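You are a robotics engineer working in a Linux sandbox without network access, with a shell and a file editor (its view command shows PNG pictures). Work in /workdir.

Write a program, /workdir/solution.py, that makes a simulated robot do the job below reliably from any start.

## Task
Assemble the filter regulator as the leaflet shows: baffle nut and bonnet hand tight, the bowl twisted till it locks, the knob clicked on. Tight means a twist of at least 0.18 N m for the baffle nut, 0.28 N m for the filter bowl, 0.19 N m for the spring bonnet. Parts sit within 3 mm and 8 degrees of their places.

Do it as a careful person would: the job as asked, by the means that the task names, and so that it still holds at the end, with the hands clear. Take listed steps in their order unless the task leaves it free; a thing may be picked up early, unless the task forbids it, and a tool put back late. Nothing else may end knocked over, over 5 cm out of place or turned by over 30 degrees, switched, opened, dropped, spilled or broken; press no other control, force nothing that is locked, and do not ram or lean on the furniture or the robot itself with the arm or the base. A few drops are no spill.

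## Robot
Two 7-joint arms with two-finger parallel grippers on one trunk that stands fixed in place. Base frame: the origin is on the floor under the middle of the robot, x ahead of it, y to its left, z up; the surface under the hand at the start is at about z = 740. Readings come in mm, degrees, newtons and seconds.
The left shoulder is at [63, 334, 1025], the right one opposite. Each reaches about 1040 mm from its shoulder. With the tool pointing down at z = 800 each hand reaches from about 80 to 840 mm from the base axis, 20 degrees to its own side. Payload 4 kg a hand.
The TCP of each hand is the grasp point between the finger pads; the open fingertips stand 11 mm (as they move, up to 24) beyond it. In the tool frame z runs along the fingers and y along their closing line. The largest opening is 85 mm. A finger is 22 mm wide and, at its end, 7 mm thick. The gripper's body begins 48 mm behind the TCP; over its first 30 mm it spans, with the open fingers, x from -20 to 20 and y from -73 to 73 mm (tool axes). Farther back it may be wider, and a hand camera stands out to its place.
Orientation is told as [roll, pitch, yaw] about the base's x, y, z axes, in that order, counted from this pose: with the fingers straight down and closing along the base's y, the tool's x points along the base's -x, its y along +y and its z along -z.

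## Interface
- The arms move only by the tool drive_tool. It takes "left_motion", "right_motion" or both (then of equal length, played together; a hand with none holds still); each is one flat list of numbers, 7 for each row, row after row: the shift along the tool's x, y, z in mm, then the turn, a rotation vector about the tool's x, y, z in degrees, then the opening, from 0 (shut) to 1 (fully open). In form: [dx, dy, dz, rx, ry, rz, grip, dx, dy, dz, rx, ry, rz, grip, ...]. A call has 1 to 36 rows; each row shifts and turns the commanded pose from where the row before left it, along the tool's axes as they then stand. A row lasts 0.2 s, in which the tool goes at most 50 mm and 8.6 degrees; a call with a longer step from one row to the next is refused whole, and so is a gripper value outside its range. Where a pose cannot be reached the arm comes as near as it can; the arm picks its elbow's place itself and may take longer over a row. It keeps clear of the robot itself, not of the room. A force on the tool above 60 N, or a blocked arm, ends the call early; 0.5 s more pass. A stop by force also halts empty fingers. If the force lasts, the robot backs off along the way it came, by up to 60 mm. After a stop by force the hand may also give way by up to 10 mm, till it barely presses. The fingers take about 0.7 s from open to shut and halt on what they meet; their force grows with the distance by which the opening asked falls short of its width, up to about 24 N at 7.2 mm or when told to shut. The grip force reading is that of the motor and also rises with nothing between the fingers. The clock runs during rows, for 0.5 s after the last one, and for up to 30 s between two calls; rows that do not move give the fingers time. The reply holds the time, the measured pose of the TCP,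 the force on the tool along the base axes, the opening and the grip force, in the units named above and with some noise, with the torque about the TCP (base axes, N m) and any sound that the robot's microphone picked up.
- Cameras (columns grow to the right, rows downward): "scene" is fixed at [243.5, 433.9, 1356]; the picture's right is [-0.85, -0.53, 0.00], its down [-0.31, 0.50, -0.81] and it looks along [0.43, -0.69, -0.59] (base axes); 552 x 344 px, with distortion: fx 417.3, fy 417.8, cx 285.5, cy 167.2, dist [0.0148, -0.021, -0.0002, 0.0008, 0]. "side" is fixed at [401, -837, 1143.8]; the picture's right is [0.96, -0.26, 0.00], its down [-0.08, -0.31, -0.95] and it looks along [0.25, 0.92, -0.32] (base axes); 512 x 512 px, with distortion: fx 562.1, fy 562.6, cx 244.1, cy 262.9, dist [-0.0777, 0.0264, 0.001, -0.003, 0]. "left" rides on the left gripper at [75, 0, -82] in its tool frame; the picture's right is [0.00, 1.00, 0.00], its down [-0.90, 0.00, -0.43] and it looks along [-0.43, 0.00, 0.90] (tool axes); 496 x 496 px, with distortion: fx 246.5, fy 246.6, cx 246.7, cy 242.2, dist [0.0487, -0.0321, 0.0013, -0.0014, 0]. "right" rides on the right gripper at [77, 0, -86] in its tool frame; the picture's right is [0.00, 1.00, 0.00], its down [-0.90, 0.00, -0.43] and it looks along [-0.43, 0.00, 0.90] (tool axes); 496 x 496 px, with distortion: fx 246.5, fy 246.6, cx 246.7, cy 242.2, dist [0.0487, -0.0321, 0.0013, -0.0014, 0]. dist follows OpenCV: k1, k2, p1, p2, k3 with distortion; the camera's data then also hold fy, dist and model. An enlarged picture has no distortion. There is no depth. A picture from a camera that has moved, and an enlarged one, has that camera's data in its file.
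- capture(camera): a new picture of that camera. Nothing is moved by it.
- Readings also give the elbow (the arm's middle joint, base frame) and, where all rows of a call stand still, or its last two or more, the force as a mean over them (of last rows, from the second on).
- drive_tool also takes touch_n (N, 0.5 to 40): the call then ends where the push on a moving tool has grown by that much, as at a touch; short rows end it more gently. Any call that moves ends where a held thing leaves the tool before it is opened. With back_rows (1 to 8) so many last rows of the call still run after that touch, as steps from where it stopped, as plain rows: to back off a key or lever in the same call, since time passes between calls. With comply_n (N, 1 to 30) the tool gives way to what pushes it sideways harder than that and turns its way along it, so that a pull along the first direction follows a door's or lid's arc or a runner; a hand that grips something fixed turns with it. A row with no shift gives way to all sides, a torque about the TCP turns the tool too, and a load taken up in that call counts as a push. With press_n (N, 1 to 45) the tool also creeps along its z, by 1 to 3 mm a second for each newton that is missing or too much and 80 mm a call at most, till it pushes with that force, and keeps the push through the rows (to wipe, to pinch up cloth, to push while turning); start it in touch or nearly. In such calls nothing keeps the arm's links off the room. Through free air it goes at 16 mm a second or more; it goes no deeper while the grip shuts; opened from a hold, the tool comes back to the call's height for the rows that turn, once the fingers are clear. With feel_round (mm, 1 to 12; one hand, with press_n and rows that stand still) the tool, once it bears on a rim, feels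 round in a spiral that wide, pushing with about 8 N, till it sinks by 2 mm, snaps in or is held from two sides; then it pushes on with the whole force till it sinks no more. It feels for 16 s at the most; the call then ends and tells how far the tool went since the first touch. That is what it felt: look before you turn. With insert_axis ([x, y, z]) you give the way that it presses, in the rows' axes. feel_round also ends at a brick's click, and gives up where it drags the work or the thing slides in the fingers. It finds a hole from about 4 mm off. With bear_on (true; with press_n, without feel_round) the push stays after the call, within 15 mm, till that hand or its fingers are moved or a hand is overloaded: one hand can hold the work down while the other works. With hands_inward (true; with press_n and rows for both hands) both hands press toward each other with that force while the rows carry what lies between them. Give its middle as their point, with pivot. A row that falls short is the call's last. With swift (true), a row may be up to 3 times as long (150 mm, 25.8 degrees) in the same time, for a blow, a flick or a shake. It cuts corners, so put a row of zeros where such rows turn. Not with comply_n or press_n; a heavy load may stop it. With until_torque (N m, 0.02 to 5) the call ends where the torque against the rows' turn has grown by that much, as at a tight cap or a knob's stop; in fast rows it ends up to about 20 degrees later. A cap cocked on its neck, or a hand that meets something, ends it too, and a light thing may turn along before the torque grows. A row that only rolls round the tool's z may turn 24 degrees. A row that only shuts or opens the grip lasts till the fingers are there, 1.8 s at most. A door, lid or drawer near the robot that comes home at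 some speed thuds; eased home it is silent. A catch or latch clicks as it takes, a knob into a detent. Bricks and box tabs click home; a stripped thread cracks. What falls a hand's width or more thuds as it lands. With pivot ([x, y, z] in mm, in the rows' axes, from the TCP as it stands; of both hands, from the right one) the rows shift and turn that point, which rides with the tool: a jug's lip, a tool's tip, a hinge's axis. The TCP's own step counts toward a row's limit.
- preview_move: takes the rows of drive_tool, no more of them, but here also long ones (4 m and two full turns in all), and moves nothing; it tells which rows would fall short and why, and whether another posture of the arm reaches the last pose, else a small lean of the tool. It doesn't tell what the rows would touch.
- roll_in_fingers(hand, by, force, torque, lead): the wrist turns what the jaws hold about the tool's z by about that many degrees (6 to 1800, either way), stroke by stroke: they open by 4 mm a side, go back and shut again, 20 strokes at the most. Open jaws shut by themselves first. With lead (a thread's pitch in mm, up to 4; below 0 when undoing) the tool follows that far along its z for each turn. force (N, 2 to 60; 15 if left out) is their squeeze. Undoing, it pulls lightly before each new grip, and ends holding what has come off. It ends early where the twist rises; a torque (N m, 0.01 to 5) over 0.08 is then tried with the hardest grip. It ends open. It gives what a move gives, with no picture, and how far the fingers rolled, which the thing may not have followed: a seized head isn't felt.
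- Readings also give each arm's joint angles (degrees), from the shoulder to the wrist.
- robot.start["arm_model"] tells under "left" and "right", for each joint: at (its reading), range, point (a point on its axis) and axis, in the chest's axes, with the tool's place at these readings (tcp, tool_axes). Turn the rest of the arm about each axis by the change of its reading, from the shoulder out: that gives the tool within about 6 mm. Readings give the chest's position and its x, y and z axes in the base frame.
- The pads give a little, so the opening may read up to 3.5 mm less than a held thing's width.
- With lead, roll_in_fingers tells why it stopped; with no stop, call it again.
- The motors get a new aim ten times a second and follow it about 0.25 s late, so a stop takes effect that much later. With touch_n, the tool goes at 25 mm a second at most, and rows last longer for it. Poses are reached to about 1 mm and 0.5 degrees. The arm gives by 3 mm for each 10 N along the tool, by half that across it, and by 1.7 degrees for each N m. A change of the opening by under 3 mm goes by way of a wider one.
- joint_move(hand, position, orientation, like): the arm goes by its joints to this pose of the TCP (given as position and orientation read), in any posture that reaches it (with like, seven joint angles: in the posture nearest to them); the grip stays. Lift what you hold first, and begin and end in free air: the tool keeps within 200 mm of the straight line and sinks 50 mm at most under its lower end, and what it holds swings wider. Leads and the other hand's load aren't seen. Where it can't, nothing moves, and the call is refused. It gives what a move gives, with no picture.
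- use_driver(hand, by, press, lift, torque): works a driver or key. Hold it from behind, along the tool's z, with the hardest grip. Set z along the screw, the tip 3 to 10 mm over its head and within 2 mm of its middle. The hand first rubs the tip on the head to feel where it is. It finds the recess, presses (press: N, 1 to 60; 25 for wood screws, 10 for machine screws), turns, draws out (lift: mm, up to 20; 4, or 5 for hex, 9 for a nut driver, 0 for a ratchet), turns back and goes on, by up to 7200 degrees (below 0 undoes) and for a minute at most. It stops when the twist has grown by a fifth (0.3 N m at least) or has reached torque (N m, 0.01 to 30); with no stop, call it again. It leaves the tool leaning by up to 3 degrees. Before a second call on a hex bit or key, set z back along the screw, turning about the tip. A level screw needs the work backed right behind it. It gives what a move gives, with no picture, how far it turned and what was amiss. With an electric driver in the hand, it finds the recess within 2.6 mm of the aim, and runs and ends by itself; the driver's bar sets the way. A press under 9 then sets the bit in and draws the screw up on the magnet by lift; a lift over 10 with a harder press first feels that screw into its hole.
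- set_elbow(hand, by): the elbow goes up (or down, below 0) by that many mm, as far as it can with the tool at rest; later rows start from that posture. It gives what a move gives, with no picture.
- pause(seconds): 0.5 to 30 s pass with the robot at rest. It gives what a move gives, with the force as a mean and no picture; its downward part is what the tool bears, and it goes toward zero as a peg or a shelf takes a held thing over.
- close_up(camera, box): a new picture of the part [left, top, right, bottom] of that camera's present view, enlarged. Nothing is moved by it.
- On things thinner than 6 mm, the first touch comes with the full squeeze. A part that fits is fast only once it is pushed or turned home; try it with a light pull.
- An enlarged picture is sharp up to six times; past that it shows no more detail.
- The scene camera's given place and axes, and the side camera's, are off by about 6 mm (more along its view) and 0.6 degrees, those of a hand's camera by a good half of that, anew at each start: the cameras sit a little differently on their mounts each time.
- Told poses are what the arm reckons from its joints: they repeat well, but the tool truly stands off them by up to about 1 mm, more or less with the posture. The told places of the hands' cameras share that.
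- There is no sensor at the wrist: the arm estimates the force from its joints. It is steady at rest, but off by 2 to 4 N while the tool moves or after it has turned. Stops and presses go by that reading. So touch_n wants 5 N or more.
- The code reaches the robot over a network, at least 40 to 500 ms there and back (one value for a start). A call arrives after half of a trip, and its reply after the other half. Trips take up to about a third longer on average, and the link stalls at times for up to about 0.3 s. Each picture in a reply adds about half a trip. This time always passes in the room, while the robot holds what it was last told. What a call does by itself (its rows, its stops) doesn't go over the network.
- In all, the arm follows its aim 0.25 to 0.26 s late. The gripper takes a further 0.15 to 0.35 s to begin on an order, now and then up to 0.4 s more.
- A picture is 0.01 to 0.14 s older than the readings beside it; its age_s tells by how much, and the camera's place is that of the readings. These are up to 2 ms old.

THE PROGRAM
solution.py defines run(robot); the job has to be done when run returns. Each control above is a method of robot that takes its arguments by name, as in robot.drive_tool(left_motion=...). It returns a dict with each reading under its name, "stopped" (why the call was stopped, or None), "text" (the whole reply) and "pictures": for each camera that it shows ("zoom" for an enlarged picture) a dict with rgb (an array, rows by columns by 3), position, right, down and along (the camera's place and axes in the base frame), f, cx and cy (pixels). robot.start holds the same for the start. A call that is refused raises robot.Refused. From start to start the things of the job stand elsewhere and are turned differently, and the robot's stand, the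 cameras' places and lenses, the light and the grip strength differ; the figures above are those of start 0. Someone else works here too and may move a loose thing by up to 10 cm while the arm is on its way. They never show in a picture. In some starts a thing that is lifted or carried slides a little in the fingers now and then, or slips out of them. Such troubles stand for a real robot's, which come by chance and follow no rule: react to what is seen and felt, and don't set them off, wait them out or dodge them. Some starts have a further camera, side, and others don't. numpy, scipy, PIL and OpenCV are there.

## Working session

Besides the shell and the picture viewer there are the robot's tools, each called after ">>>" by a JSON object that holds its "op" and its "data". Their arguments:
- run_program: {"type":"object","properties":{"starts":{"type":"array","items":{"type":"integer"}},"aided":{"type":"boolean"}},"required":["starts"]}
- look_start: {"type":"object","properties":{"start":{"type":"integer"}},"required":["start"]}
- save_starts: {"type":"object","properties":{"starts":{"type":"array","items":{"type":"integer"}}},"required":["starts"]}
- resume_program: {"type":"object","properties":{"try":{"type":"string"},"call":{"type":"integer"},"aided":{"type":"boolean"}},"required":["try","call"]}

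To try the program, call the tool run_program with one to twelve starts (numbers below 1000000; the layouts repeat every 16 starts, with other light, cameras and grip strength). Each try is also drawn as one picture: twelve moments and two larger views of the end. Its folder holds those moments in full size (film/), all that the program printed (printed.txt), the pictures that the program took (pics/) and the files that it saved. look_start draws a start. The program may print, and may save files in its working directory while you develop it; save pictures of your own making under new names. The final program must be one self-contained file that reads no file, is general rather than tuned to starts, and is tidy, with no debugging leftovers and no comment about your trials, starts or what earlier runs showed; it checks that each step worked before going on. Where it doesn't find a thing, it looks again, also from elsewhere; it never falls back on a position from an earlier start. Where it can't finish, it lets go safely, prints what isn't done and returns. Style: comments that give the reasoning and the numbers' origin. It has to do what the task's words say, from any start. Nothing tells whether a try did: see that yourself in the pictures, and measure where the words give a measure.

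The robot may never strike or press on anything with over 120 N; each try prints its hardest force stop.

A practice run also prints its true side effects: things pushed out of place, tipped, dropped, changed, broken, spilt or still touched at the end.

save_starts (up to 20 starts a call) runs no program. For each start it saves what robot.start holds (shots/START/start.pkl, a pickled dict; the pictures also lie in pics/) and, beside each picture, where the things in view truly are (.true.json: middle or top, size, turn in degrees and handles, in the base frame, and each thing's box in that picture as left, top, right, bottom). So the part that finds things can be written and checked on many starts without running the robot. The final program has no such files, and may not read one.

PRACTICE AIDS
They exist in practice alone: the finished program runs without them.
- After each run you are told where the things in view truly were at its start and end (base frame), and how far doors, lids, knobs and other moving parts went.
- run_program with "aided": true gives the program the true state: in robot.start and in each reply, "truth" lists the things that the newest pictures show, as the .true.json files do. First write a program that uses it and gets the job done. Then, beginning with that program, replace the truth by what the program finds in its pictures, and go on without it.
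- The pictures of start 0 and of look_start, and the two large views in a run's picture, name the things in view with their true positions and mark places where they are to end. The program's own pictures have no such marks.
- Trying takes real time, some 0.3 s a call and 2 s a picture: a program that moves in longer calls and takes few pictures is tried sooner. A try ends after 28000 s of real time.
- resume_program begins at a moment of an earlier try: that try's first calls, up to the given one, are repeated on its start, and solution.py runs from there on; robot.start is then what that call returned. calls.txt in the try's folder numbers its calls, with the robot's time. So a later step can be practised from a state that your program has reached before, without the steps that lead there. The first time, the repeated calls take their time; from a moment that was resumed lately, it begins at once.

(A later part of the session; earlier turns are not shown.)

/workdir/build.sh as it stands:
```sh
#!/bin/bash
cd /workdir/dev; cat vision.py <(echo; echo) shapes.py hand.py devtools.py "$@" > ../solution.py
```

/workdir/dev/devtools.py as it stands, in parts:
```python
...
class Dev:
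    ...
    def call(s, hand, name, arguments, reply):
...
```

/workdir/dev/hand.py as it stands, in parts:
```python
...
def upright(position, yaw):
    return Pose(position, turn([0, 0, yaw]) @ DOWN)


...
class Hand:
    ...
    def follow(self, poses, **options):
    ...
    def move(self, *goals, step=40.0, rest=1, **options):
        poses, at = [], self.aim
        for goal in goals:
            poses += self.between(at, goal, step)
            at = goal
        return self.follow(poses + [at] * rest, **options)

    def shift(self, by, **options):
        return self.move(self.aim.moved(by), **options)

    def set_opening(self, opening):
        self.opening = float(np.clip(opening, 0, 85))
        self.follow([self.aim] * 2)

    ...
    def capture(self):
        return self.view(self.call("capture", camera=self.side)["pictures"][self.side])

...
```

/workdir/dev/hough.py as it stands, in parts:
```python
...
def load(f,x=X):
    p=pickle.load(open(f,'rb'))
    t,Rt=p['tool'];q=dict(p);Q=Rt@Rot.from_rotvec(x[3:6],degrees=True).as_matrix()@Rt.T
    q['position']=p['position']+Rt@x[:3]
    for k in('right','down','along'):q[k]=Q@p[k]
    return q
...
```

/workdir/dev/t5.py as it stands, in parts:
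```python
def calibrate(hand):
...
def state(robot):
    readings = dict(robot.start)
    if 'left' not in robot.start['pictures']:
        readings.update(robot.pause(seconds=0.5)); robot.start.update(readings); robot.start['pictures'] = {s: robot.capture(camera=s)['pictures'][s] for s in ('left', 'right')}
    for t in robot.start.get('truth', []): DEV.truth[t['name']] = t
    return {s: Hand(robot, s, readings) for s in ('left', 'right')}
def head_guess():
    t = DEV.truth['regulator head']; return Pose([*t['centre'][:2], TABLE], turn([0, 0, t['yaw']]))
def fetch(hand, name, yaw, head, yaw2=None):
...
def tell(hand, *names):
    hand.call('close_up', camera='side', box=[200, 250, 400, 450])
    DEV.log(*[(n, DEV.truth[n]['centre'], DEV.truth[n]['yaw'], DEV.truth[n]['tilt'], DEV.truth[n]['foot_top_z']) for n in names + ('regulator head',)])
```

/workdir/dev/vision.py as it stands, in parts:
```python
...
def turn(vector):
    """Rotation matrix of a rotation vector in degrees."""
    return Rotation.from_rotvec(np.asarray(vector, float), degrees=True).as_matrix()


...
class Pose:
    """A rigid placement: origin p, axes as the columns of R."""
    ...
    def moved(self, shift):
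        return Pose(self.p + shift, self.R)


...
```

```bash
cd /workdir && cat dev/shapes.py dev/hand.py dev/devtools.py
```

```text
TOP = 36.0
COLLAR = Turned([(23.4, TOP - 1), (27.5, TOP - 1), (27.5, 44.3), (24.9, 44.3), (23.4, 42.8)],
                rims=[(27.5, 44.3), (24.9, 44.3), (23.4, 42.8), (23.4, TOP), (27.5, TOP)], flanks=[])
STUD = Turned([(0, TOP - 1), (3, TOP - 1), (3, 85.8), (2.1, 87), (0, 87)], rims=[(2.1, 87)],
              flanks=[((3, TOP + 2), (3, 85.5))])
BOSS = Turned([(19, TOP - 1), (21.9, TOP - 1), (21.9, 45.2), (20.1, 46.1), (19, 45)],
              rims=[(21.9, 45.2), (20.1, 46.1), (19, 45), (19, TOP), (6.8, TOP)], flanks=[])
BLOCK = Block((-74, -28, 0), (74, 28, TOP - 0.3),
              [((-72, s * 28, TOP - 0.4), (72, s * 28, TOP - 0.4)) for s in (-1, 1)]
              + [((s * 74, -26, TOP - 0.4), (s * 74, 26, TOP - 0.4)) for s in (-1, 1)])
HEAD = Body((BLOCK, (0, 0, 0)), (COLLAR, (-40, 0, 0)), (STUD, (-40, 0, 0)), (BOSS, (40, 0, 0)))


def tip_reach(width):
    return 11 + 0.96 * (np.sqrt(57.15 ** 2 - (width / 2 - 4.9) ** 2) - 43)


def fingers(width):
    h, tip = width / 2 + (0.3 if width > 84 else 0.0), tip_reach(width)
    pieces = []
    for s in (-1, 1):
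        lines = [((11, s * (h + d), tip - 36), (11, s * (h + d), tip - 7)) for d in (1.55, 6.65)]
        lines += [((-11, s * h, tip - 30), (-11, s * h, tip - 7)), ((-5, s * h, tip), (5, s * h, tip)),
                  ((11, s * (h + 2), tip - 37.6), (11, s * (h + 6), tip - 37.6)),
                  ((11, s * (h + 1), tip - 3.35), (11, s * (h + 6), tip - 3.35))]
        pieces += [(Block((-11, s * h, tip - 37.6), (11, s * (h + 6.65), tip), lines), (0, 0, 0)),
                   (Block((-7, s * (h + 6), tip - 60), (7, s * (h + 13), tip - 9)), (0, 0, 0)),
                   (Block((-19, s * (h + 2), tip - 90), (13, s * (h + 25), tip - 41)), (0, 0, 0))]
    return Body(*pieces)


RING = Turned([(3.5, 0), (15, 0), (15, 8.5), (8.3, 8.5), (8.3, 11.5), (6.8, 13), (3.5, 13)],
              rims=[(15, 8.5), (8.3, 11.5), (6.8, 13), (3.5, 13), (8.3, 8.5)], flanks=[])
ELEMENT = Turned([(8.9, 0), (12.9, 0), (12.9, 32), (8.9, 32)], rims=[(12.9, 0), (12.9, 31.8), (8.9, 32)],
                 flanks=[((12.9, 0), (12.9, 32))])
NUT = Turned([(3.3, 0), (17, 0), (17, 10), (3.3, 10)], rims=[(17, 0), (17, 10), (3.3, 10)], flanks=[])
BOWL = Body((Turned([(22.8, 8.5), (24, 8.5), (24, 18), (22.8, 19)], rims=[(24, 8.5), (24, 18), (22.8, 19), (22.8, 8.5)],
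                    flanks=[((24, 8.5), (24, 18))]), (0, 0, 0)),
            (Turned([(0, 73), (4.5, 73), (4.5, 82), (0, 82)]), (0, 0, 0)),
            (Turned([(0, 0), (23, 0), (23, 58), (0, 58)], rims=[(23, 0)], flanks=[((23, 20), (23, 58))], solid=False), (0, 0, 0)))
POPPET = Turned([(0, 0), (6, 0), (6, 5.5), (5.6, 6.8), (3, 7.6), (3, 17.3), (2.3, 18), (0, 18)],
                rims=[(6, 0), (5.9, 5.5), (3, 7.6), (3, 17.3), (2.3, 18)])
DIAPHRAGM = Turned([(0, 0), (18.5, 0), (18.5, 2), (13, 2), (13, 3.2), (5.5, 3.2), (5.5, 14.5), (4, 17), (0, 17)],
                   rims=[(18.5, 0), (18.5, 2), (13, 3.1), (4, 17)], flanks=[((5.5, 4), (5.5, 14.5))])
SPRING = Turned([(6.7, 0), (9.3, 0), (9.3, 31), (6.7, 31)], rims=[(9.3, 1.3), (9.3, 30.7), (6.7, 30.7)],
                flanks=[((9.2, 1), (9.2, 30))])
BONNET = Turned([(0, 0), (25, 0), (25, 13), (15, 22), (14, 40), (5, 40), (5, 50), (4, 51), (0, 51)])
KNOB = Turned([(0, 0), (16, 0), (16, 20), (14, 22), (0, 22)])


DOWN = np.diag([-1.0, 1.0, -1.0])


def upright(position, yaw):
    return Pose(position, turn([0, 0, yaw]) @ DOWN)


def corrected(mount, x):
    return Pose(mount.p + x[:3], turn(x[3:6]) @ mount.R)


class Hand:
    def __init__(self, robot, side, readings):
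        self.robot, self.side, self.readings = robot, side, readings
        self.sign = 1 if side == "left" else -1
        self.aim = self.pose
        self.opening = 85.0
        self.lens = robot.start["pictures"][side]
        self.told_mount = self.mount = self.pose.inverse() * told_pose(self.lens)

    def read(self, name):
        return self.readings[f"{self.side}_{name}"]

    @property
    def pose(self):
        return Pose(self.read("position"), Rotation.from_euler("xyz", self.read("orientation"), degrees=True).as_matrix() @ DOWN)

    @property
    def width(self):
        return self.read("width")

    def call(self, name, **arguments):
        reply = getattr(self.robot, name)(**arguments)
        self.readings.update(reply)
        DEV.call(self, name, arguments, reply)  # DEV
        return reply

    def rows(self, poses, start):
        out = []
        for pose in poses:
            step = start.inverse() * pose
            out += [*step.p, *Rotation.from_matrix(step.R).as_rotvec(degrees=True), self.opening / 85]
            start = pose
        return [float(v) for v in out]

    def follow(self, poses, **options):
        for i in range(0, len(poses), 36):
            chunk = poses[i:i + 36]
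            reply = self.call("drive_tool", **{f"{self.side}_motion": self.rows(chunk, self.aim)}, **options)
            miss = self.pose.p - chunk[-1].p
            if reply["stopped"] or "press_n" in options or np.linalg.norm(miss) > 2.5:
                self.aim = self.pose
                if reply["stopped"]:
                    break
            else:
                self.aim = Pose(chunk[-1].p + 0.25 * miss, chunk[-1].R)
        return reply

    def yaw_of(self, pose):
        yaw = np.degrees(np.arctan2(-pose.R[0, 1] - pose.R[1, 0], pose.R[1, 1] - pose.R[0, 0]))
        return (yaw - 110 * self.sign + 180) % 360 - 180 + 110 * self.sign

    def between(self, a, b, step):
        ends = []
        for pose in (a, b):
            yaw = self.yaw_of(pose)
            lean = Rotation.from_matrix(pose.R @ upright(pose.p, yaw).R.T).as_rotvec(degrees=True)
            ends.append(np.r_[pose.p, lean, yaw])
        d = ends[1] - ends[0]
        n = int(max(1, np.ceil(np.linalg.norm(d[:3]) / step), np.ceil(np.linalg.norm(d[3:]) / 7.5)))
        way = ends[0] + np.arange(1, n + 1)[:, None] / n * d
        return [Pose(w[:3], turn(w[3:6]) @ upright(w[:3], w[6]).R) for w in way]

    def move(self, *goals, step=40.0, rest=1, **options):
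        poses, at = [], self.aim
        for goal in goals:
            poses += self.between(at, goal, step)
            at = goal
        return self.follow(poses + [at] * rest, **options)

    def shift(self, by, **options):
        return self.move(self.aim.moved(by), **options)

    def set_opening(self, opening):
        self.opening = float(np.clip(opening, 0, 85))
        self.follow([self.aim] * 2)

    def view(self, picture):
        return View(picture, told_pose(picture) * self.told_mount.inverse(), self.mount)

    def capture(self):
        return self.view(self.call("capture", camera=self.side)["pictures"][self.side])

    def close_up(self, points, margin):
        camera = View(self.lens, self.pose, self.mount)
        points = np.atleast_2d(points)
        uv = camera.project(points)
        pad = margin * camera.scale(points.mean(0))
        low, high = uv.min(0) - pad, uv.max(0) + pad
        half = np.clip((high - low).max() / 2, camera.size.min() / 12, camera.size.min() / 2)
        middle = np.clip((low + high) / 2, half, camera.size - half)
        box = [int(v) for v in (*(middle - half), *(middle + half))]
        return self.view(self.call("close_up", camera=self.side, box=box)["pictures"]["zoom"])


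import pickle, re, time
class Dev:
    n = 0; k = 0
    def call(s, hand, name, arguments, reply):
        s.n += 1
        if 'truth' in reply:
            for t in reply['truth']: s.truth[t['name']] = t
        if name in ('capture', 'close_up'): return
        extra = {k: v for k, v in reply.items() if not k.startswith(('left_', 'right_', 'chest', 'left j', 'right j')) and k not in ('text', 'truth', 'pictures', 'time_s') and v is not None and not k.startswith('stopped in')}
        extra = {k[:24]: (v[:230] if isinstance(v, str) else v) for k, v in extra.items()}
        extra = {k: (v.replace('the force on the tool changed by as much as was asked; the commanded pose now lies on the rows', 'TOUCH')[:230] if isinstance(v, str) else v) for k, v in extra.items()}
        a = {k.replace('_motion', ''): (len(v) // 7 if k.endswith('motion') else v) for k, v in arguments.items()}
        r = hand.read
        with open('calls.log', 'a') as f:
            print(re.sub(r"[,'{}]", '', ' '.join(map(str, (s.n, reply.get('time_s'), name.replace('drive_tool', ''), a, r('position'), 'yaw', r('orientation')[2], 'F', r('wrist_force'), 'T', r('torque')[2], 'w', r('width'), 'g', int(r('grip_force')), extra)))), file=f)
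    truth = {}
    def log(s, *a):
        a = [np.round(x, 2).tolist() if isinstance(x, (np.ndarray, float, np.floating)) else x for x in a]
        with open('calls.log', 'a') as f: print('   #', *a, file=f)
    def draw(s, name, items, **extra):
        s.k += 1; ims = {}
        for view, eye, shape, pose, others in items:
            im = ims.setdefault(id(view), (255 * (view.rgb / 255.) ** .7).astype('u1'))
            if shape is None: continue
            for q in seen_edges(view, eye, shape, pose, others)[1]:
                cv2.circle(im, tuple(int(v) for v in np.round(q * 8)), 5, (255, 0, 0), -1, cv2.LINE_AA, 3)
        cv2.imwrite(f'd{s.k:03d}_{name.replace(" ", "_")}.jpg', np.hstack(list(ims.values()))[..., ::-1])
        v = items[0][0]
        pickle.dump(dict(rgb=v.rgb, f=v.f[0], fy=v.f[1], cx=v.centre[0], cy=v.centre[1], **({} if v.dist is None else {'dist': v.dist}), tool=(v.tool.p, v.tool.R), eye=(v.eye.p, v.eye.R), poses=[(i[3].p, i[3].R) for i in items if i[3] is not None], **extra), open(f'd{s.k:03d}.pkl', 'wb'))
DEV = Dev()
```

```bash
cd /workdir && cat dev/t5.py dev/run.py dev/off.py mont.py; ls runs
```

```text
def calibrate(hand):
    view = hand.capture(); F = fingers(hand.width)
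    shifts = (grid(0.7, 5, 5, 12) * [1, 1, 1.5]) @ view.eye.R.T
    x = np.r_[-view.tool.R.T @ shifts[search(view, F, view.tool, [], shifts).argmax()], 0, 0, 0]
    hand.mount = corrected(hand.told_mount, x)
    views = [hand.close_up(hand.pose.out([[11, s * 50, -27], [-11, s * 42, 11]]), 6) for s in (-1, 1)]
    sc = lambda x: [(v, v.tool * corrected(hand.told_mount, x), F, v.tool, []) for v in views]
    x, q = refine(sc, x, [3, 3, 3, .01, .01, .3], spans=(1, .6, .4, .3))
    hand.mount = corrected(hand.told_mount, x); DEV.log('cal', x, q)

def locate(view, shape, guess, others, reach=4, yaw=False):
    shifts = grid(0.35, reach, reach, 0)
    P = guess.moved(shifts[search(view, shape, guess, others, shifts).argmax()])
    f = lambda d: Pose(P.p + d[:3], turn([0, 0, d[3]]) @ P.R)
    d, q = refine(lambda d: [(view, view.eye, shape, f(d), others)], np.zeros(4), [3, 3, .05, 2 if yaw else .01], spans=(.8, .5, .4, .3))
    return f(d), q

def in_hand(view, shape, guess, others):
    shifts = grid(0.4, 2, 2, 2)
    P = guess.moved(shifts[search(view, shape, guess, others, shifts).argmax()])
    f = lambda d: Pose(P.p + d[:3], turn([d[3], d[4], 0]) @ P.R)
    d, q = refine(lambda d: [(view, view.eye, shape, f(d), others)], np.zeros(5), [2, 2, 1, 1, 1], spans=(.8, .5, .4, .3))
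    return f(d), q

#        shape, dia, height, tip height, socket x, mouth z, seat z
PARTS = {'swirl ring': (RING, 38, 13, 2.5, -40, 87, 42.8), 'filter element': (ELEMENT, 26, 32, 12, -40, 87, 44.5), 'baffle nut': (NUT, 34, 10, 1.5, -40, 87, 76.5),
  'filter bowl': (BOWL, 46, 82, 28, -40, 87, 36), 'valve poppet': (POPPET, 6, 18, 9, 40, 46, 24), 'diaphragm': (DIAPHRAGM, 11, 17, 8.5, 40, 46, 36), 'range spring': (SPRING, 18.6, 32, 14, 40, 53, 39),
  'spring bonnet': (BONNET, 29, 51, 23, 40, 71, 36), 'setting knob': (KNOB, 32, 22, 5, 40, 87, 76)}
TABLE = 740.
def state(robot):
    readings = dict(robot.start)
    if 'left' not in robot.start['pictures']:
        readings.update(robot.pause(seconds=0.5)); robot.start.update(readings); robot.start['pictures'] = {s: robot.capture(camera=s)['pictures'][s] for s in ('left', 'right')}
    for t in robot.start.get('truth', []): DEV.truth[t['name']] = t
    return {s: Hand(robot, s, readings) for s in ('left', 'right')}
def head_guess():
    t = DEV.truth['regulator head']; return Pose([*t['centre'][:2], TABLE], turn([0, 0, t['yaw']]))
def fetch(hand, name, yaw, head, yaw2=None):
    shape, dia, height, tip, sx, mouth, seat = PARTS[name]
    yaw2 = yaw if yaw2 is None else yaw2
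    c = DEV.truth[name]['centre']; hand.opening = min(85, dia + 20)
    hand.move(Pose([*hand.aim.p[:2], 900], hand.aim.R), upright([c[0], c[1], 900], yaw), upright([c[0], c[1], TABLE + height + 35], yaw))
    P = Pose([c[0], c[1], TABLE]); view = hand.close_up(P.out([[0, 0, 0], [0, 0, height]]), max(dia, 20) * .8)
    P, q = locate(view, shape, P, [(fingers(hand.width), view.tool)]); DEV.log(name, P.p, q); DEV.draw(name, [(view, view.eye, shape, P, [(fingers(hand.width), view.tool)])])
    hand.move(upright(P.p + [0, 0, tip + tip_reach(dia)], yaw), step=15)
    hand.set_opening(0); held = hand.pose.inverse() * P
    held.p[1] = 0
    hand.shift([0, 0, 10], step=10)
    S = head.out([sx, 0, mouth + 10]); goal = upright(S + [0, 0, held.p[2]], yaw2)
    z = max(goal.p[2], TABLE + 128 + held.p[2])
    hand.move(Pose([*hand.aim.p[:2], z], hand.aim.R), Pose([*goal.p[:2], z], goal.R), goal, step=30)
    view = hand.close_up([hand.pose.out(held.p), (hand.pose * held).out([0, 0, height]), head.out([sx, 0, 36])], 32)
    F = (fingers(hand.width), view.tool)
    P, q = in_hand(view, shape, view.tool * held, [F]); new = view.tool.inverse() * P; DEV.log('held', held.p, new.p, P.R[:, 2] * 57.3, q)
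    head, q = locate(view, HEAD, head, [F, (shape, P)], yaw=True); DEV.log('head', head.p, np.degrees(np.arctan2(head.R[1, 0], head.R[0, 0])), q)
    DEV.draw(name + ' over', [(view, view.eye, shape, P, [F]), (view, view.eye, HEAD, head, [F, (shape, P)])])
    held = new
    for dz in (6, 3):
        hand.shift(head.out([sx, 0, mouth + dz]) - hand.pose.out(held.p), step=5)
    DEV.log('off', head.out([sx, 0, mouth]) - hand.pose.out(held.p))
    off = head.out([sx, 0, seat]) - hand.pose.out(held.p)
    hand.shift([off[0] * .5, off[1] * .5, off[2] - (0 if name == 'swirl ring' else 3)], step=4, touch_n=6)
    DEV.log('part bottom at', hand.pose.out(held.p) - head.out([sx, 0, 0]))
    return head, held
def leave(hand, name, head):
    hand.set_opening(hand.width + 8)
    hand.shift([0, 0, 60], step=15)
    view = hand.close_up(head.out([[PARTS[name][4], 0, 36], [PARTS[name][4], 0, 80]]), 35); DEV.draw(name + ' done', [(view, view.eye, HEAD, head, [])])
    hand.call('close_up', camera='side', box=[200, 250, 400, 450])
    DEV.log(DEV.truth[name], DEV.truth['regulator head']['centre'], DEV.truth['regulator head']['yaw'])

def roll(hand, **kw):
    r = hand.call('roll_in_fingers', hand=hand.side, **kw); hand.aim = hand.pose; hand.opening = hand.width
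def tell(hand, *names):
    hand.call('close_up', camera='side', box=[200, 250, 400, 450])
    DEV.log(*[(n, DEV.truth[n]['centre'], DEV.truth[n]['yaw'], DEV.truth[n]['tilt'], DEV.truth[n]['foot_top_z']) for n in names + ('regulator head',)])
def twist(hand, by, step=10, **kw):
    n = int(np.ceil(abs(by) / step))
    poses = [Pose(hand.aim.p, turn([0, 0, -by * k / n]) @ hand.aim.R) for k in range(1, n + 1)]
    return hand.follow(poses + poses[-1:] * kw.pop('rest', 0), **kw)
def run(robot):
    H = state(robot); L, R = H['left'], H['right']; L.opening = 49
    roll(L, by=360, lead=1.0, torque=0.25, force=20); roll(L, by=360, lead=1.0, torque=0.25, force=20)
    tell(L, 'baffle nut')
    twist(L, -280, 20, rest=2); L.set_opening(0); L.follow([L.aim] * 5, press_n=10)
    for k in range(14):
        twist(L, 20, 5, press_n=10, rest=2)
        if k > 6: tell(L, 'baffle nut')
    L.set_opening(45); L.call('pause', seconds=0.5)
import pickle,sys
sys.path.insert(0,'dev')
from vision import *
from PIL import Image
R0 = np.diag([-1., 1., -1.])
def toolpose(s,h):
    o=s[h+'_orientation'];return Pose(s[h+'_position'],Rotation.from_euler('xyz',o,degrees=True).as_matrix()@R0)
def told_mount(start,h):
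    s=pickle.load(open(f'shots/{start}/start.pkl','rb'))
    return toolpose(s,h).inverse()*told_pose(s['pictures'][h])
def corrected(m,x): return Pose(m.p+x[:3],turn(x[3:6])@m.R)
def loadview(f,m,x=np.zeros(6)):
    p=pickle.load(open(f,'rb'));v=View(p,told_pose(p)*m.inverse(),corrected(m,x));v.width=p.get('width');return v
def overlay(items,k=1.5):
    out={}
    for view,eye,shape,pose,others in items:
        im=out.setdefault(id(view),cv2.resize((255*(view.rgb/255.)**.7).astype('u1'),None,fx=k,fy=k,interpolation=cv2.INTER_CUBIC))
        P,uv,n=seen_edges(view,eye,shape,pose,others)
        for q in uv: cv2.circle(im,tuple(np.round(((q+.5)*k-.5)*8).astype(int)),7,(255,0,0),-1,cv2.LINE_AA,3)
    return list(out.values())
def save(ims,cols,f='pics/m1.png'):
    H=max(i.shape[0] for i in ims);W=max(i.shape[1] for i in ims);rows=(len(ims)+cols-1)//cols
    M=np.zeros((rows*H,cols*W,3),'u1')
    for k,i in enumerate(ims):M[k//cols*H:k//cols*H+i.shape[0],k%cols*W:k%cols*W+i.shape[1]]=i
    Image.fromarray(M).save(f)
exec(open('dev/shapes.py').read())
import sys
from PIL import Image, ImageDraw
def mont(out, files, cols=3, scale=1.0):
    ims=[Image.open(f).convert('RGB') for f in files]
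    ims=[i.resize((int(i.width*scale),int(i.height*scale)),Image.LANCZOS) if scale!=1 else i for i in ims]
    W=max(i.width for i in ims);H=max(i.height for i in ims)
    rows=(len(ims)+cols-1)//cols
    M=Image.new('RGB',(W*cols,H*rows))
    d=ImageDraw.Draw(M)
    for k,i in enumerate(ims):
        M.paste(i,((k%cols)*W,(k//cols)*H))
        d.text(((k%cols)*W+3,(k//cols)*H+3),files[k].split('/')[-1],fill=(255,255,0))
    M.save(out)
if __name__=='__main__':
    mont(sys.argv[1],sys.argv[4:],int(sys.argv[2]),float(sys.argv[3]))
002_start0
003_start0
004_start0
005_start2
006_start1
006_start5
007_start2
008_start2
009_start2
010_start2
```

```bash
cd /workdir && ls start0/pics shots/2 shots/2/pics; cat runs/010_start2/calls.txt | tail -50; cat runs/008_start2/calls.log | tail -60
```

```text
shots/2:
pics
start.pkl

shots/2/pics:
000_left.json
000_left.png
000_left.true.json
000_right.json
000_right.png
000_right.true.json
000_scene.json
000_scene.png
000_scene.true.json
000_side.json
000_side.png
000_side.true.json

start0/pics:
000_left.json
000_left.png
000_right.json
000_right.png
000_scene.json
000_scene.png
000_side.json
000_side.png
35 49.0 s drive_tool
36 50.6 s drive_tool
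37 51.6 s drive_tool
38 54.6 s drive_tool
39 54.8 s close_up
40 56.3 s drive_tool
41 57.3 s drive_tool
42 58.8 s drive_tool
43 60.8 s drive_tool
44 62.8 s drive_tool
45 64.8 s drive_tool
46 66.8 s drive_tool
47 67.0 s close_up
48 99.2 s roll_in_fingers
49 99.3 s close_up
50 131.8 s roll_in_fingers
51 132.0 s close_up
52 165.1 s roll_in_fingers
53 166.2 s pause
54 166.3 s capture
55 166.5 s capture
56 200.0 s roll_in_fingers
57 233.2 s roll_in_fingers
58 233.3 s close_up
59 238.6 s drive_tool
60 240.2 s drive_tool
61 241.8 s drive_tool
62 243.6 s drive_tool
63 245.4 s drive_tool
64 247.2 s drive_tool
65 249.0 s drive_tool
66 250.8 s drive_tool
67 252.6 s drive_tool
68 254.4 s drive_tool
69 256.3 s drive_tool
70 256.4 s close_up
71 258.2 s drive_tool
72 258.3 s close_up
73 260.2 s drive_tool
74 260.3 s close_up
75 262.2 s drive_tool
76 262.3 s close_up
77 264.1 s drive_tool
78 264.2 s close_up
79 266.1 s drive_tool
80 266.2 s close_up
81 268.0 s drive_tool
82 268.1 s close_up
83 270.0 s drive_tool
84 271.1 s pause
   # swirl ring [530.98, 192.2, 740.05] 0.82
7 7.0  left: 3 [531.1 191.6 765.3] yaw 0.0 F [-0.4 -1.2 1.8] T -0.03 w 58.5 g 0 
8 9.1  left: 2 [531.1 191.7 765.5] yaw 0.0 F [-0.8 -1.4 2.2] T -0.07 w 36.5 g 31 
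9 10.1  left: 2 [531.0 191.8 775.2] yaw 0.0 F [0.4 -1.5 1.2] T 0.01 w 36.5 g 31 
10 13.3  left: 13 [574.0 25.3 862.7] yaw 0.0 F [-0.5 -1.1 1.7] T 0.13 w 36.5 g 31 
   # held [0.12, 0.0, 25.45] [-0.03, -0.02, 25.17] [-0.23, 0.09, 57.3] 0.79
   # head [605.81, 0.8, 740.07] -37.13 0.58
12 14.7  left: 2 [574.2 25.2 858.1] yaw 0.0 F [-1.0 -1.0 2.5] T 0.02 w 36.5 g 31 
13 15.7  left: 2 [573.3 24.5 855.0] yaw 0.0 F [-1.1 0.9 2.8] T 0.03 w 36.5 g 31 
   # off [0.59, 0.46, -2.77]
14 18.9  left: 13 touch_n: 6 [574.0 25.0 807.6] yaw 0.0 F [-0.4 -1.3 -1.9] T -0.01 w 36.5 g 31 
   # part bottom at [0.11, 0.04, 42.37]
15 20.3  left: 2 [574.1 24.9 807.9] yaw 0.0 F [-0.2 -1.3 -1.8] T -0.05 w 44.5 g 0 
16 21.9  left: 5 [574.1 24.3 868.8] yaw 0.0 F [0.7 -0.7 -1.9] T -0.13 w 44.5 g 0 
   # {'name': 'swirl ring', 'centre': [574.0, 25.0, 782.0], 'size': [38.0, 36.0, 13.0], 'yaw': 74.0, 'tilt': 0, 'foot_top_z': [776.0, 789.0]} [606.0, 1.0, 783.0] -37.0
19 24.5  left: 8 [521.4 126.4 806.7] yaw -0.1 F [1.5 -2.0 -1.9] T -0.11 w 46.4 g 0 
   # filter element [521.46, 127.03, 740.15] 0.65
21 26.2  left: 4 [520.8 127.2 776.2] yaw -0.1 F [-0.3 -2.5 -0.2] T -0.06 w 46.4 g 0 
22 27.6  left: 2 [521.2 127.4 776.4] yaw -0.1 F [-0.6 -1.8 -0.8] T -0.04 w 25.5 g 32 
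23 28.6  left: 2 [521.5 127.0 786.7] yaw -0.1 F [1.8 -0.9 -1.5] T -0.22 w 25.5 g 31 
24 31.4  left: 11 [573.7 25.3 873.6] yaw -0.1 F [0.2 -1.3 -1.9] T -0.02 w 25.5 g 31 
   # held [-0.2, 0.0, 36.25] [-0.47, -0.0, 36.63] [-0.21, 0.1, 57.3] 0.73
   # head [605.73, 0.52, 740.15] -37.19 0.6
26 32.9  left: 2 [574.0 24.3 869.4] yaw -0.1 F [0.4 0.0 -1.4] T -0.03 w 25.5 g 32 
27 33.9  left: 2 [572.7 24.7 867.3] yaw -0.1 F [0.8 -0.4 -1.5] T -0.02 w 25.5 g 31 
   # off [0.63, -0.06, -3.52]
28 37.4  left: 14 touch_n: 6 [573.3 24.8 821.4] yaw -0.1 F [-0.5 0.7 -0.1] T 0.02 w 25.5 g 31 stopped: "stopped in row 14 (left hand): the force on the tool changed by as much as was asked; the commanded pose now lies on the rows line as far along as the tool got" stopped in row 14 (left : "the force on the tool changed by as much as was asked; the commanded pose now lies on the rows line as far along as the tool got"
   # part bottom at [-0.03, 0.16, 44.62]
29 38.6  left: 2 [573.3 24.9 821.4] yaw -0.1 F [-0.4 0.3 -0.7] T 0.02 w 33.4 g 0 
30 40.2  left: 5 [573.7 24.5 881.0] yaw -0.1 F [-1.0 -1.1 -1.0] T -0.06 w 33.4 g 0 
   # {'name': 'filter element', 'centre': [574.0, 25.0, 801.0], 'size': [26.0, 26.0, 32.0], 'yaw': -79.0, 'tilt': 0, 'foot_top_z': [785.0, 817.0]} [606.0, 1.0, 783.0] -37.0
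33 47.6  left: 32 [646.9 140.6 784.8] yaw -160.1 F [-0.9 -4.7 0.4] T 0.17 w 53.6 g 0 
   # baffle nut [648.16, 140.76, 740.03] 0.67
35 49.0  left: 3 [647.8 141.3 765.6] yaw -160.1 F [0.1 -4.2 -0.6] T 0.07 w 53.6 g 0 
36 50.6  left: 2 [648.0 140.9 765.6] yaw -160.1 F [-0.2 -4.8 -0.8] T 0.11 w 32.7 g 32 
37 51.6  left: 2 [648.7 140.5 775.3] yaw -160.1 F [1.3 -5.2 -0.9] T 0.19 w 32.7 g 31 
38 54.6  left: 12 [573.4 24.6 862.5] yaw -160.1 F [1.3 -5.3 0.0] T 0.16 w 32.7 g 32 
   # held [0.06, 0.0, 25.57] [-1.43, -0.07, 24.96] [-0.79, -0.45, 57.29] 0.74
   # head [606.31, 0.45, 740.19] -37.33 0.7
40 56.3  left: 3 [576.0 25.2 858.6] yaw -160.1 F [0.0 -4.8 0.2] T 0.12 w 32.7 g 31 
41 57.3  left: 2 [576.0 25.3 855.0] yaw -160.1 F [0.3 -3.6 0.9] T 0.17 w 32.7 g 32 
   # off [-0.15, -0.22, -2.84]
42 58.8  left: 6 touch_n: 6 [575.8 25.2 850.4] yaw -160.1 F [-0.7 -0.8 0.2] T 0.05 w 32.7 g 31 stopped: "stopped in row 4 (left hand): the force on the tool changed by as much as was asked; the commanded pose now lies on the rows line as far along as the tool got" stopped in row 4 (left h: "the force on the tool changed by as much as was asked; the commanded pose now lies on the rows line as far along as the tool got"
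   # part bottom at [-0.09, 0.11, 85.24]
43 60.8  left: 7 press_n: 6 [575.1 24.1 847.4] yaw 149.8 F [-2.6 -0.7 5.1] T 0.07 w 32.7 g 31 
44 62.8  left: 7 press_n: 6 [574.6 23.6 847.1] yaw 99.8 F [-5.1 -1.0 6.0] T -0.06 w 32.7 g 31 
45 64.8  left: 7 press_n: 6 [574.5 23.7 847.0] yaw 49.8 F [-5.7 1.0 6.6] T -0.25 w 32.7 g 31 
46 66.8  left: 7 press_n: 6 [574.3 24.3 846.8] yaw 0.2 F [-5.8 4.5 6.0] T -0.09 w 32.7 g 31 
48 99.2 roll_in_fingers hand: left by: 360 lead: 1.0 torque: 0.25 force: 20 [576.8 23.8 846.6] yaw 0.1 F [-1.5 3.6 -3.0] T -0.09 w 49.0 g 0 fingers rolled: 360.0 strokes: 3
   # ['fingers rolled: 360.0', 'strokes: 3']
   # {'name': 'baffle nut', 'centre': [577.0, 24.0, 826.0], 'size': [35.0, 33.0, 10.0], 'yaw': 36.0, 'tilt': 0, 'foot_top_z': [821.0, 831.0]}
50 131.8 roll_in_fingers hand: left by: 360 lead: 1.0 torque: 0.25 force: 20 [575.7 24.1 846.0] yaw 0.0 F [0.7 2.4 -2.8] T -0.23 w 49.0 g 0 fingers rolled: 360.0 strokes: 3
   # ['fingers rolled: 360.0', 'strokes: 3']
   # {'name': 'baffle nut', 'centre': [576.0, 24.0, 825.0], 'size': [35.0, 33.0, 10.0], 'yaw': 36.0, 'tilt': 0, 'foot_top_z': [820.0, 830.0]}
52 165.1 roll_in_fingers hand: left by: 360 lead: 1.0 torque: 0.25 force: 20 [575.9 24.4 845.9] yaw 0.2 F [-0.1 3.3 -1.1] T -0.18 w 49.0 g 0 fingers rolled: 360.0 strokes: 3
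   # ['fingers rolled: 360.0', 'strokes: 3']
   # {'name': 'baffle nut', 'centre': [577.0, 24.0, 824.0], 'size': [35.0, 33.0, 10.0], 'yaw': 36.0, 'tilt': 0, 'foot_top_z': [819.0, 829.0]}
54 166.7  left: 2 [575.9 24.4 845.9] yaw 0.2 F [0.1 3.1 -1.3] T -0.17 w 57.4 g 0 
55 168.3  left: 5 [575.8 23.9 905.9] yaw 0.2 F [-1.6 3.2 -1.6] T -0.28 w 57.4 g 0 
   # {'name': 'baffle nut', 'centre': [577.0, 24.0, 824.0], 'size': [35.0, 33.0, 10.0], 'yaw': 36.0, 'tilt': 0, 'foot_top_z': [819.0, 829.0]} [608.0, 0.0, 783.0] -38.0
```

View /workdir/start0/pics/000_side.png

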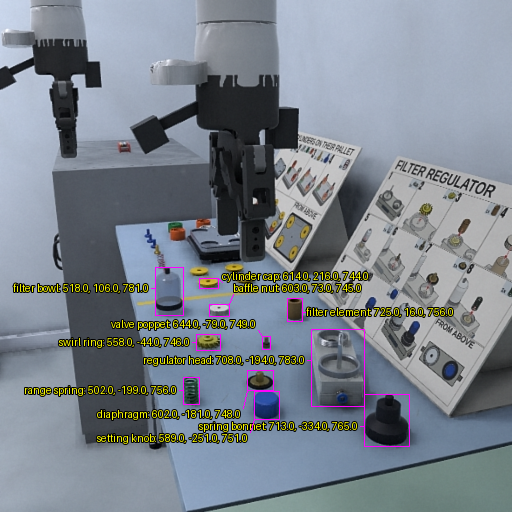

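```bash
cd /workdir && python3 -c "
import json,glob
T={}
for f in glob.glob('shots/2/pics/*.true.json'):
    d=json.load(open(f))
    for t in (d if isinstance(d,list) else d.get('things',d)): T[t['name']]=t
for n,t in T.items(): print(n,t['centre'],t['size'],t['yaw'])
"; tail -12 runs/010_start2/calls.log | cut -c1-330
```

```text
regulator head [606.0, 1.0, 783.0] [172.0, 56.0, 87.0] -37.0
swirl ring [531.0, 192.0, 746.0] [38.0, 36.0, 13.0] 70.0
filter element [522.0, 127.0, 756.0] [26.0, 26.0, 32.0] -79.0
valve poppet [754.0, 155.0, 749.0] [12.0, 12.0, 18.0] -89.0
diaphragm [753.0, -152.0, 748.0] [37.0, 37.0, 17.0] 104.0
range spring [701.0, -134.0, 756.0] [19.0, 19.0, 32.0] 104.0
baffle nut [647.0, 141.0, 745.0] [35.0, 33.0, 10.0] -123.0
filter bowl [617.0, 222.0, 781.0] [49.0, 49.0, 82.0] 172.0
spring bonnet [630.0, -196.0, 765.0] [51.0, 51.0, 51.0] -52.0
setting knob [757.0, 62.0, 751.0] [33.0, 33.0, 22.0] -133.0
switching valve [633.0, -512.0, 773.0] [30.0, 50.0, 66.0] -90.0
blanking plate [730.0, -480.0, 749.0] [30.0, 50.0, 18.0] -90.0
seal plate [520.0, -606.0, 752.0] [30.0, 48.0, 4.0] -90.0
18 260.2  left: 6 press_n: 10 [575.6 24.3 842.1] yaw 81.0 F [-2.5 1.4 9.9] T 0.38 w 33.4 g 31 
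   # ('baffle nut', [576.0, 25.0, 822.0], -167.0, 0, [817.0, 827.0]) ('regulator head', [607.0, -1.0, 783.0], -40.0, 0, [740.0, 827.0])
20 262.2  left: 6 press_n: 10 [575.5 24.3 838.8] yaw 60.6 F [-1.9 0.5 9.1] T 0.02 w 34.6 g 31 
   # ('baffle nut', [576.0, 25.0, 822.0], -168.0, 0, [817.0, 827.0]) ('regulator head', [607.0, -1.0, 783.0], -41.0, 0, [740.0, 827.0])
22 264.1  left: 6 press_n: 10 [575.3 23.8 836.3] yaw 40.7 F [-2.9 2.1 9.9] T 0.26 w 33.1 g 31 
   # ('baffle nut', [576.0, 24.0, 822.0], -173.0, 0, [817.0, 827.0]) ('regulator head', [605.0, -4.0, 783.0], -45.0, 0, [740.0, 827.0])
24 266.1  left: 6 press_n: 10 [575.7 23.3 836.0] yaw 21.0 F [-1.2 2.4 10.6] T 0.18 w 33.1 g 31 
   # ('baffle nut', [577.0, 24.0, 822.0], 168.0, 0, [817.0, 827.0]) ('regulator head', [595.0, -12.0, 783.0], -64.0, 0, [740.0, 827.0])
26 268.0  left: 6 press_n: 10 [575.8 23.5 835.8] yaw 0.7 F [-3.2 3.6 9.8] T 0.13 w 33.1 g 31 
   # ('baffle nut', [577.0, 23.0, 822.0], 148.0, 0, [817.0, 827.0]) ('regulator head', [582.0, -16.0, 783.0], -83.0, 0, [740.0, 827.0])
28 270.0  left: 2 [576.0 23.6 835.6] yaw 0.7 F [-1.1 3.1 -1.8] T -0.12 w 44.8 g 0 
29 271.1 pause seconds: 0.5 [576.0 23.6 835.6] yaw 0.7 F [-1.2 3.3 -2.4] T -0.1 w 44.8 g 0 
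```

```bash
cd /workdir && cat > dev/run.py <<'EOF'
def twist(hand, by, step=10, **kw):
    n = int(np.ceil(abs(by) / step))
    poses = [Pose(hand.aim.p, turn([0, 0, -by * k / n]) @ hand.aim.R) for k in range(1, n + 1)]
    return hand.follow(poses + poses[-1:] * kw.pop('rest', 0), **kw)
def hold(hand, head, end, lean, yaw_off=0):
    out = head.R[:, 0] * end
    yaw = np.degrees(np.arctan2(out[1], out[0])) + yaw_off
    R = turn(np.cross(Z, out) * lean) @ upright([0, 0, 0], yaw).R
    goal = Pose(head.out([end * 64, 0, 26]), R)
    hand.opening = 80
    pre = goal.moved(-R[:, 2] * 60)
    hand.move(Pose([*pre.p[:2], 930], R), pre)
    hand.move(goal, step=12, touch_n=10); hand.set_opening(0)
def run(robot):
    H = state(robot); L, R = H['left'], H['right']; L.opening = 45
    L.shift([0, 0, 90], step=15); L.set_opening(85); calibrate(L)
    head = head_guess()
    hold(R, head, 1, 45)
    tell(L, 'baffle nut'); L.call('capture', camera='side'); L.call('capture', camera='scene'); L.capture(); R.capture()
    head, held = fetch(L, 'filter bowl', 250, head)
    tell(L, 'filter bowl'); L.call('capture', camera='side')
    L.follow([L.aim] * 6, press_n=6)
    tell(L, 'filter bowl')
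    for k in range(12):
        twist(L, 15, 5, press_n=6, rest=2, until_torque=0.5)
        tell(L, 'filter bowl')
EOF
./build.sh t5.py run.py
```

```text
(no output)
```

>>> {"op": "resume_program", "data": {"try": "010_start2", "call": 84, "aided": true}}

```text
start 2: the program ran to its end; ended at 335 s after 55 calls; force stops 0; side effects: fr head is still touched; fr bowl is still touched; picture: runs/011_start2/film.png
truly, at the start (base frame, mm): regulator head middle [606.0, 1.0, 783.0], turned -37.0 degrees; swirl ring middle [531.0, 192.0, 746.0], turned 70.0 degrees; filter element middle [522.0, 127.0, 756.0], turned -79.0 degrees; valve poppet middle [754.0, 155.0, 749.0], turned -89.0 degrees; diaphragm middle [753.0, -152.0, 748.0], turned 104.0 degrees; range spring middle [701.0, -134.0, 756.0], turned 104.0 degrees; baffle nut middle [647.0, 141.0, 745.0], turned -123.0 degrees; filter bowl middle [617.0, 222.0, 781.0], turned 172.0 degrees; spring bonnet middle [630.0, -196.0, 765.0], turned -52.0 degrees; setting knob middle [757.0, 62.0, 751.0], turned -133.0 degrees; switching valve middle [545.0, -448.0, 773.0], turned -90.0 degrees; switching valve middle [633.0, -448.0, 773.0], turned -90.0 degrees; switching valve middle [545.0, -512.0, 773.0], turned -90.0 degrees; switching valve middle [633.0, -512.0, 773.0], turned -90.0 degrees; blanking plate middle [730.0, -480.0, 749.0], turned -90.0 degrees; seal plate middle [520.0, -606.0, 752.0], turned -90.0 degrees
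truly, at the end (base frame, mm): regulator head middle [583.0, -16.0, 783.0], turned -84.0 degrees; swirl ring middle [579.0, 23.0, 782.0], turned 27.0 degrees; filter element middle [579.0, 24.0, 801.0], turned -126.0 degrees; valve poppet middle [754.0, 155.0, 749.0], turned -89.0 degrees; diaphragm middle [753.0, -152.0, 748.0], turned 104.0 degrees; range spring middle [701.0, -134.0, 756.0], turned 104.0 degrees; baffle nut middle [579.0, 23.0, 822.0], turned 147.0 degrees; filter bowl middle [579.0, 23.0, 817.0], turned 81.0 degrees; spring bonnet middle [630.0, -196.0, 765.0], turned -52.0 degrees; setting knob middle [757.0, 62.0, 751.0], turned -133.0 degrees; regulator leaflet middle [897.0, 74.0, 873.0], turned -90.0 degrees; cylinder cap middle [614.0, 366.0, 744.0], turned -55.0 degrees; cylinder cap middle [692.0, 366.0, 744.0], turned 15.0 degrees; switching valve middle [633.0, -448.0, 773.0], turned -90.0 degrees; switching valve middle [545.0, -448.0, 773.0], turned -90.0 degrees; coil spring middle [538.0, 400.0, 747.0], turned 120.0 degrees
```

```bash
cd /workdir && cut -c1-250 runs/011_start2/calls.log; ls runs/011_start2 runs/011_start2/pics | head -70
```

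```text
1 274.6  left: 7 [575.8 25.9 918.6] yaw 0.2 F [-0.7 2.4 -0.9] T -0.19 w 44.8 g 0 
2 276.2  left: 2 [575.8 25.8 918.6] yaw 0.2 F [-0.8 2.4 -0.9] T -0.2 w 84.7 g 0 
   # cal [2.66, -2.44, -2.06, -0.0, 0.01, 0.17] 0.91
6 281.1  right: 18 [594.4 -121.5 808.1] yaw -83.1 F [1.2 0.0 2.0] T 0.18 w 80.6 g 0 
7 284.2  right: 6 touch_n: 10 [588.8 -79.1 765.3] yaw -83.1 F [0.7 -0.2 0.1] T 0.04 w 80.2 g 0 
8 286.4  right: 2 [588.8 -79.2 765.9] yaw -83.0 F [0.9 -0.2 -0.2] T -0.1 w 55.9 g 31 
   # ('baffle nut', [577.0, 23.0, 822.0], 148.0, 0, [817.0, 827.0]) ('regulator head', [582.0, -16.0, 784.0], -83.0, 0, [740.0, 827.0])
14 295.0  left: 36 [616.5 222.5 877.9] yaw -109.8 F [0.5 -0.8 -2.6] T -0.06 w 66.1 g 0 
15 296.0  left: 2 [616.9 222.0 856.4] yaw -109.9 F [-0.4 -0.2 -2.3] T -0.13 w 66.1 g 0 
   # filter bowl [616.63, 221.95, 740.02] 0.31
17 298.1  left: 6 [616.2 222.9 789.2] yaw -109.9 F [0.0 -1.0 -1.6] T 0.01 w 66.1 g 0 
18 300.2  left: 2 [616.3 222.8 789.7] yaw -109.9 F [0.5 -0.9 -1.1] T -0.03 w 45.6 g 31 
19 301.2  left: 2 [616.0 222.2 799.8] yaw -109.9 F [-0.2 -2.7 -2.3] T -0.11 w 45.6 g 31 
20 304.6  left: 14 [577.3 23.5 886.5] yaw -109.9 F [1.0 0.5 -1.4] T -0.22 w 45.6 g 31 
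   # held [-0.69, 0.0, 49.68] [-0.87, -0.11, 47.91] [0.17, 0.29, 57.3] 0.5
   # head [581.51, -16.5, 740.01] -83.5 0.38
22 306.2  left: 3 [578.4 23.8 880.7] yaw -109.9 F [0.6 -0.4 -1.8] T -0.18 w 45.6 g 31 
23 307.2  left: 2 [576.7 24.3 878.1] yaw -109.9 F [0.4 -0.3 -0.7] T -0.14 w 45.6 g 31 
   # off [0.84, -0.34, -3.19]
24 311.1  left: 16 touch_n: 6 [577.1 23.8 826.8] yaw -109.9 F [-1.3 -0.5 0.1] T 0.06 w 45.6 g 31 stopped: "stopped in row 16 (left hand): the force on the tool changed by as much as was asked; the commanded pose now lies on the rows line as far along
   # part bottom at [-0.44, -0.16, 38.89]
   # ('filter bowl', [577.0, 23.0, 818.0], 172.0, 0, [777.0, 859.0]) ('regulator head', [582.0, -16.0, 783.0], -83.0, 0, [740.0, 827.0])
27 313.2  left: 6 press_n: 6 [577.1 23.8 826.8] yaw -109.9 F [-2.2 0.3 4.7] T 0.03 w 45.6 g 32 
   # ('filter bowl', [577.0, 23.0, 818.0], 172.0, 0, [777.0, 859.0]) ('regulator head', [582.0, -16.0, 783.0], -83.0, 0, [740.0, 827.0])
29 315.0  left: 5 press_n: 6 until_torque: 0.5 [577.3 23.7 826.7] yaw -124.7 F [-3.3 -0.3 3.4] T 0.09 w 45.6 g 31 
   # ('filter bowl', [577.0, 23.0, 818.0], 158.0, 0, [777.0, 859.0]) ('regulator head', [582.0, -16.0, 783.0], -83.0, 0, [740.0, 827.0])
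31 316.7  left: 5 press_n: 6 until_torque: 0.5 [577.4 23.5 826.5] yaw -139.8 F [-2.4 -1.0 5.1] T 0.12 w 45.6 g 31 
   # ('filter bowl', [577.0, 23.0, 818.0], 142.0, 0, [777.0, 859.0]) ('regulator head', [582.0, -16.0, 783.0], -83.0, 0, [740.0, 827.0])
33 318.5  left: 5 press_n: 6 until_torque: 0.5 [577.5 23.4 826.3] yaw -154.7 F [-0.3 -1.8 5.1] T 0.11 w 45.6 g 31 
   # ('filter bowl', [577.0, 23.0, 818.0], 127.0, 0, [777.0, 859.0]) ('regulator head', [582.0, -16.0, 783.0], -83.0, 0, [740.0, 827.0])
35 320.3  left: 5 press_n: 6 until_torque: 0.5 [577.6 23.5 826.1] yaw -169.7 F [0.0 -1.0 4.5] T 0.09 w 45.6 g 31 
   # ('filter bowl', [577.0, 23.0, 818.0], 113.0, 0, [776.0, 859.0]) ('regulator head', [582.0, -16.0, 783.0], -83.0, 0, [740.0, 827.0])
37 322.4  left: 5 press_n: 6 until_torque: 0.5 [577.6 23.3 826.0] yaw 175.4 F [-1.0 -2.1 5.8] T 0.28 w 45.6 g 31 
   # ('filter bowl', [577.0, 23.0, 817.0], 98.0, 0, [776.0, 858.0]) ('regulator head', [582.0, -16.0, 783.0], -83.0, 0, [740.0, 827.0])
39 324.2  left: 5 press_n: 6 until_torque: 0.5 [577.5 23.2 825.8] yaw 160.7 F [-1.6 -2.1 4.9] T 0.4 w 45.6 g 31 
   # ('filter bowl', [577.0, 23.0, 817.0], 83.0, 0, [776.0, 858.0]) ('regulator head', [582.0, -16.0, 783.0], -83.0, 0, [740.0, 827.0])
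41 326.4  left: 5 press_n: 6 until_torque: 0.5 [579.4 22.2 825.7] yaw 146.1 F [0.1 -3.2 5.7] T 0.61 w 45.6 g 32 
   # ('filter bowl', [577.0, 24.0, 817.0], 82.0, 0, [776.0, 858.0]) ('regulator head', [582.0, -16.0, 783.0], -84.0, 0, [740.0, 827.0])
43 328.2  left: 5 press_n: 6 until_torque: 0.5 [577.3 24.9 825.1] yaw 131.4 F [-2.9 2.4 5.2] T 0.64 w 45.2 g 31 
   # ('filter bowl', [579.0, 23.0, 817.0], 81.0, 0, [776.0, 858.0]) ('regulator head', [583.0, -16.0, 783.0], -84.0, 0, [740.0, 827.0])
45 330.0  left: 5 press_n: 6 until_torque: 0.5 [577.9 24.9 825.0] yaw 116.4 F [-1.1 1.3 5.2] T 0.64 w 45.6 g 31 
   # ('filter bowl', [579.0, 23.0, 817.0], 81.0, 0, [776.0, 858.0]) ('regulator head', [583.0, -16.0, 783.0], -84.0, 0, [740.0, 827.0])
47 331.7  left: 5 press_n: 6 until_torque: 0.5 [578.7 23.4 825.2] yaw 100.9 F [0.0 0.7 5.4] T 0.52 w 45.6 g 31 
   # ('filter bowl', [579.0, 23.0, 817.0], 81.0, 0, [776.0, 858.0]) ('regulator head', [583.0, -16.0, 783.0], -84.0, 0, [740.0, 827.0])
49 333.5  left: 5 press_n: 6 until_torque: 0.5 [578.6 22.1 824.6] yaw 86.1 F [0.0 -2.5 5.8] T 0.49 w 45.2 g 31 
   # ('filter bowl', [579.0, 24.0, 817.0], 81.0, 0, [776.0, 858.0]) ('regulator head', [583.0, -16.0, 783.0], -84.0, 0, [740.0, 827.0])
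51 335.3  left: 5 press_n: 6 until_torque: 0.5 [579.9 26.9 824.9] yaw 71.3 F [-0.3 5.9 5.4] T 0.58 w 45.6 g 31 
   # ('filter bowl', [579.0, 23.0, 817.0], 81.0, 0, [776.0, 858.0]) ('regulator head', [583.0, -16.0, 783.0], -84.0, 0, [740.0, 827.0])
runs/011_start2:
calls.log
calls.txt
d001.pkl
d001_filter_bowl.jpg
d002.pkl
d002_filter_bowl_over.jpg
film
film.png
pics
printed.txt
solution.py

runs/011_start2/pics:
106_left.json
106_left.png
107_right.json
107_right.png
111_left.json
111_left.png
112_zoom.json
112_zoom.png
113_zoom.json
113_zoom.png
117_zoom.json
117_zoom.png
118_side.json
118_side.png
119_scene.json
119_scene.png
120_left.json
120_left.png
121_right.json
121_right.png
124_zoom.json
124_zoom.png
130_zoom.json
130_zoom.png
134_zoom.json
134_zoom.png
135_side.json
135_side.png
137_zoom.json
137_zoom.png
139_zoom.json
139_zoom.png
141_zoom.json
141_zoom.png
143_zoom.json
143_zoom.png
145_zoom.json
145_zoom.png
148_zoom.json
148_zoom.png
150_zoom.json
150_zoom.png
152_zoom.json
152_zoom.png
154_zoom.json
154_zoom.png
156_zoom.json
156_zoom.png
158_zoom.json
158_zoom.png
160_zoom.json
160_zoom.png
162_zoom.json
162_zoom.png
```

```bash
cd /workdir && r=runs/011_start2; python3 mont.py pics/m1.png 3 1 $r/pics/118_side.png $r/pics/135_side.png $r/pics/119_scene.png $r/d001_filter_bowl.jpg $r/d002_filter_bowl_over.jpg $r/pics/121_right.png
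```

```text
(no output)
```

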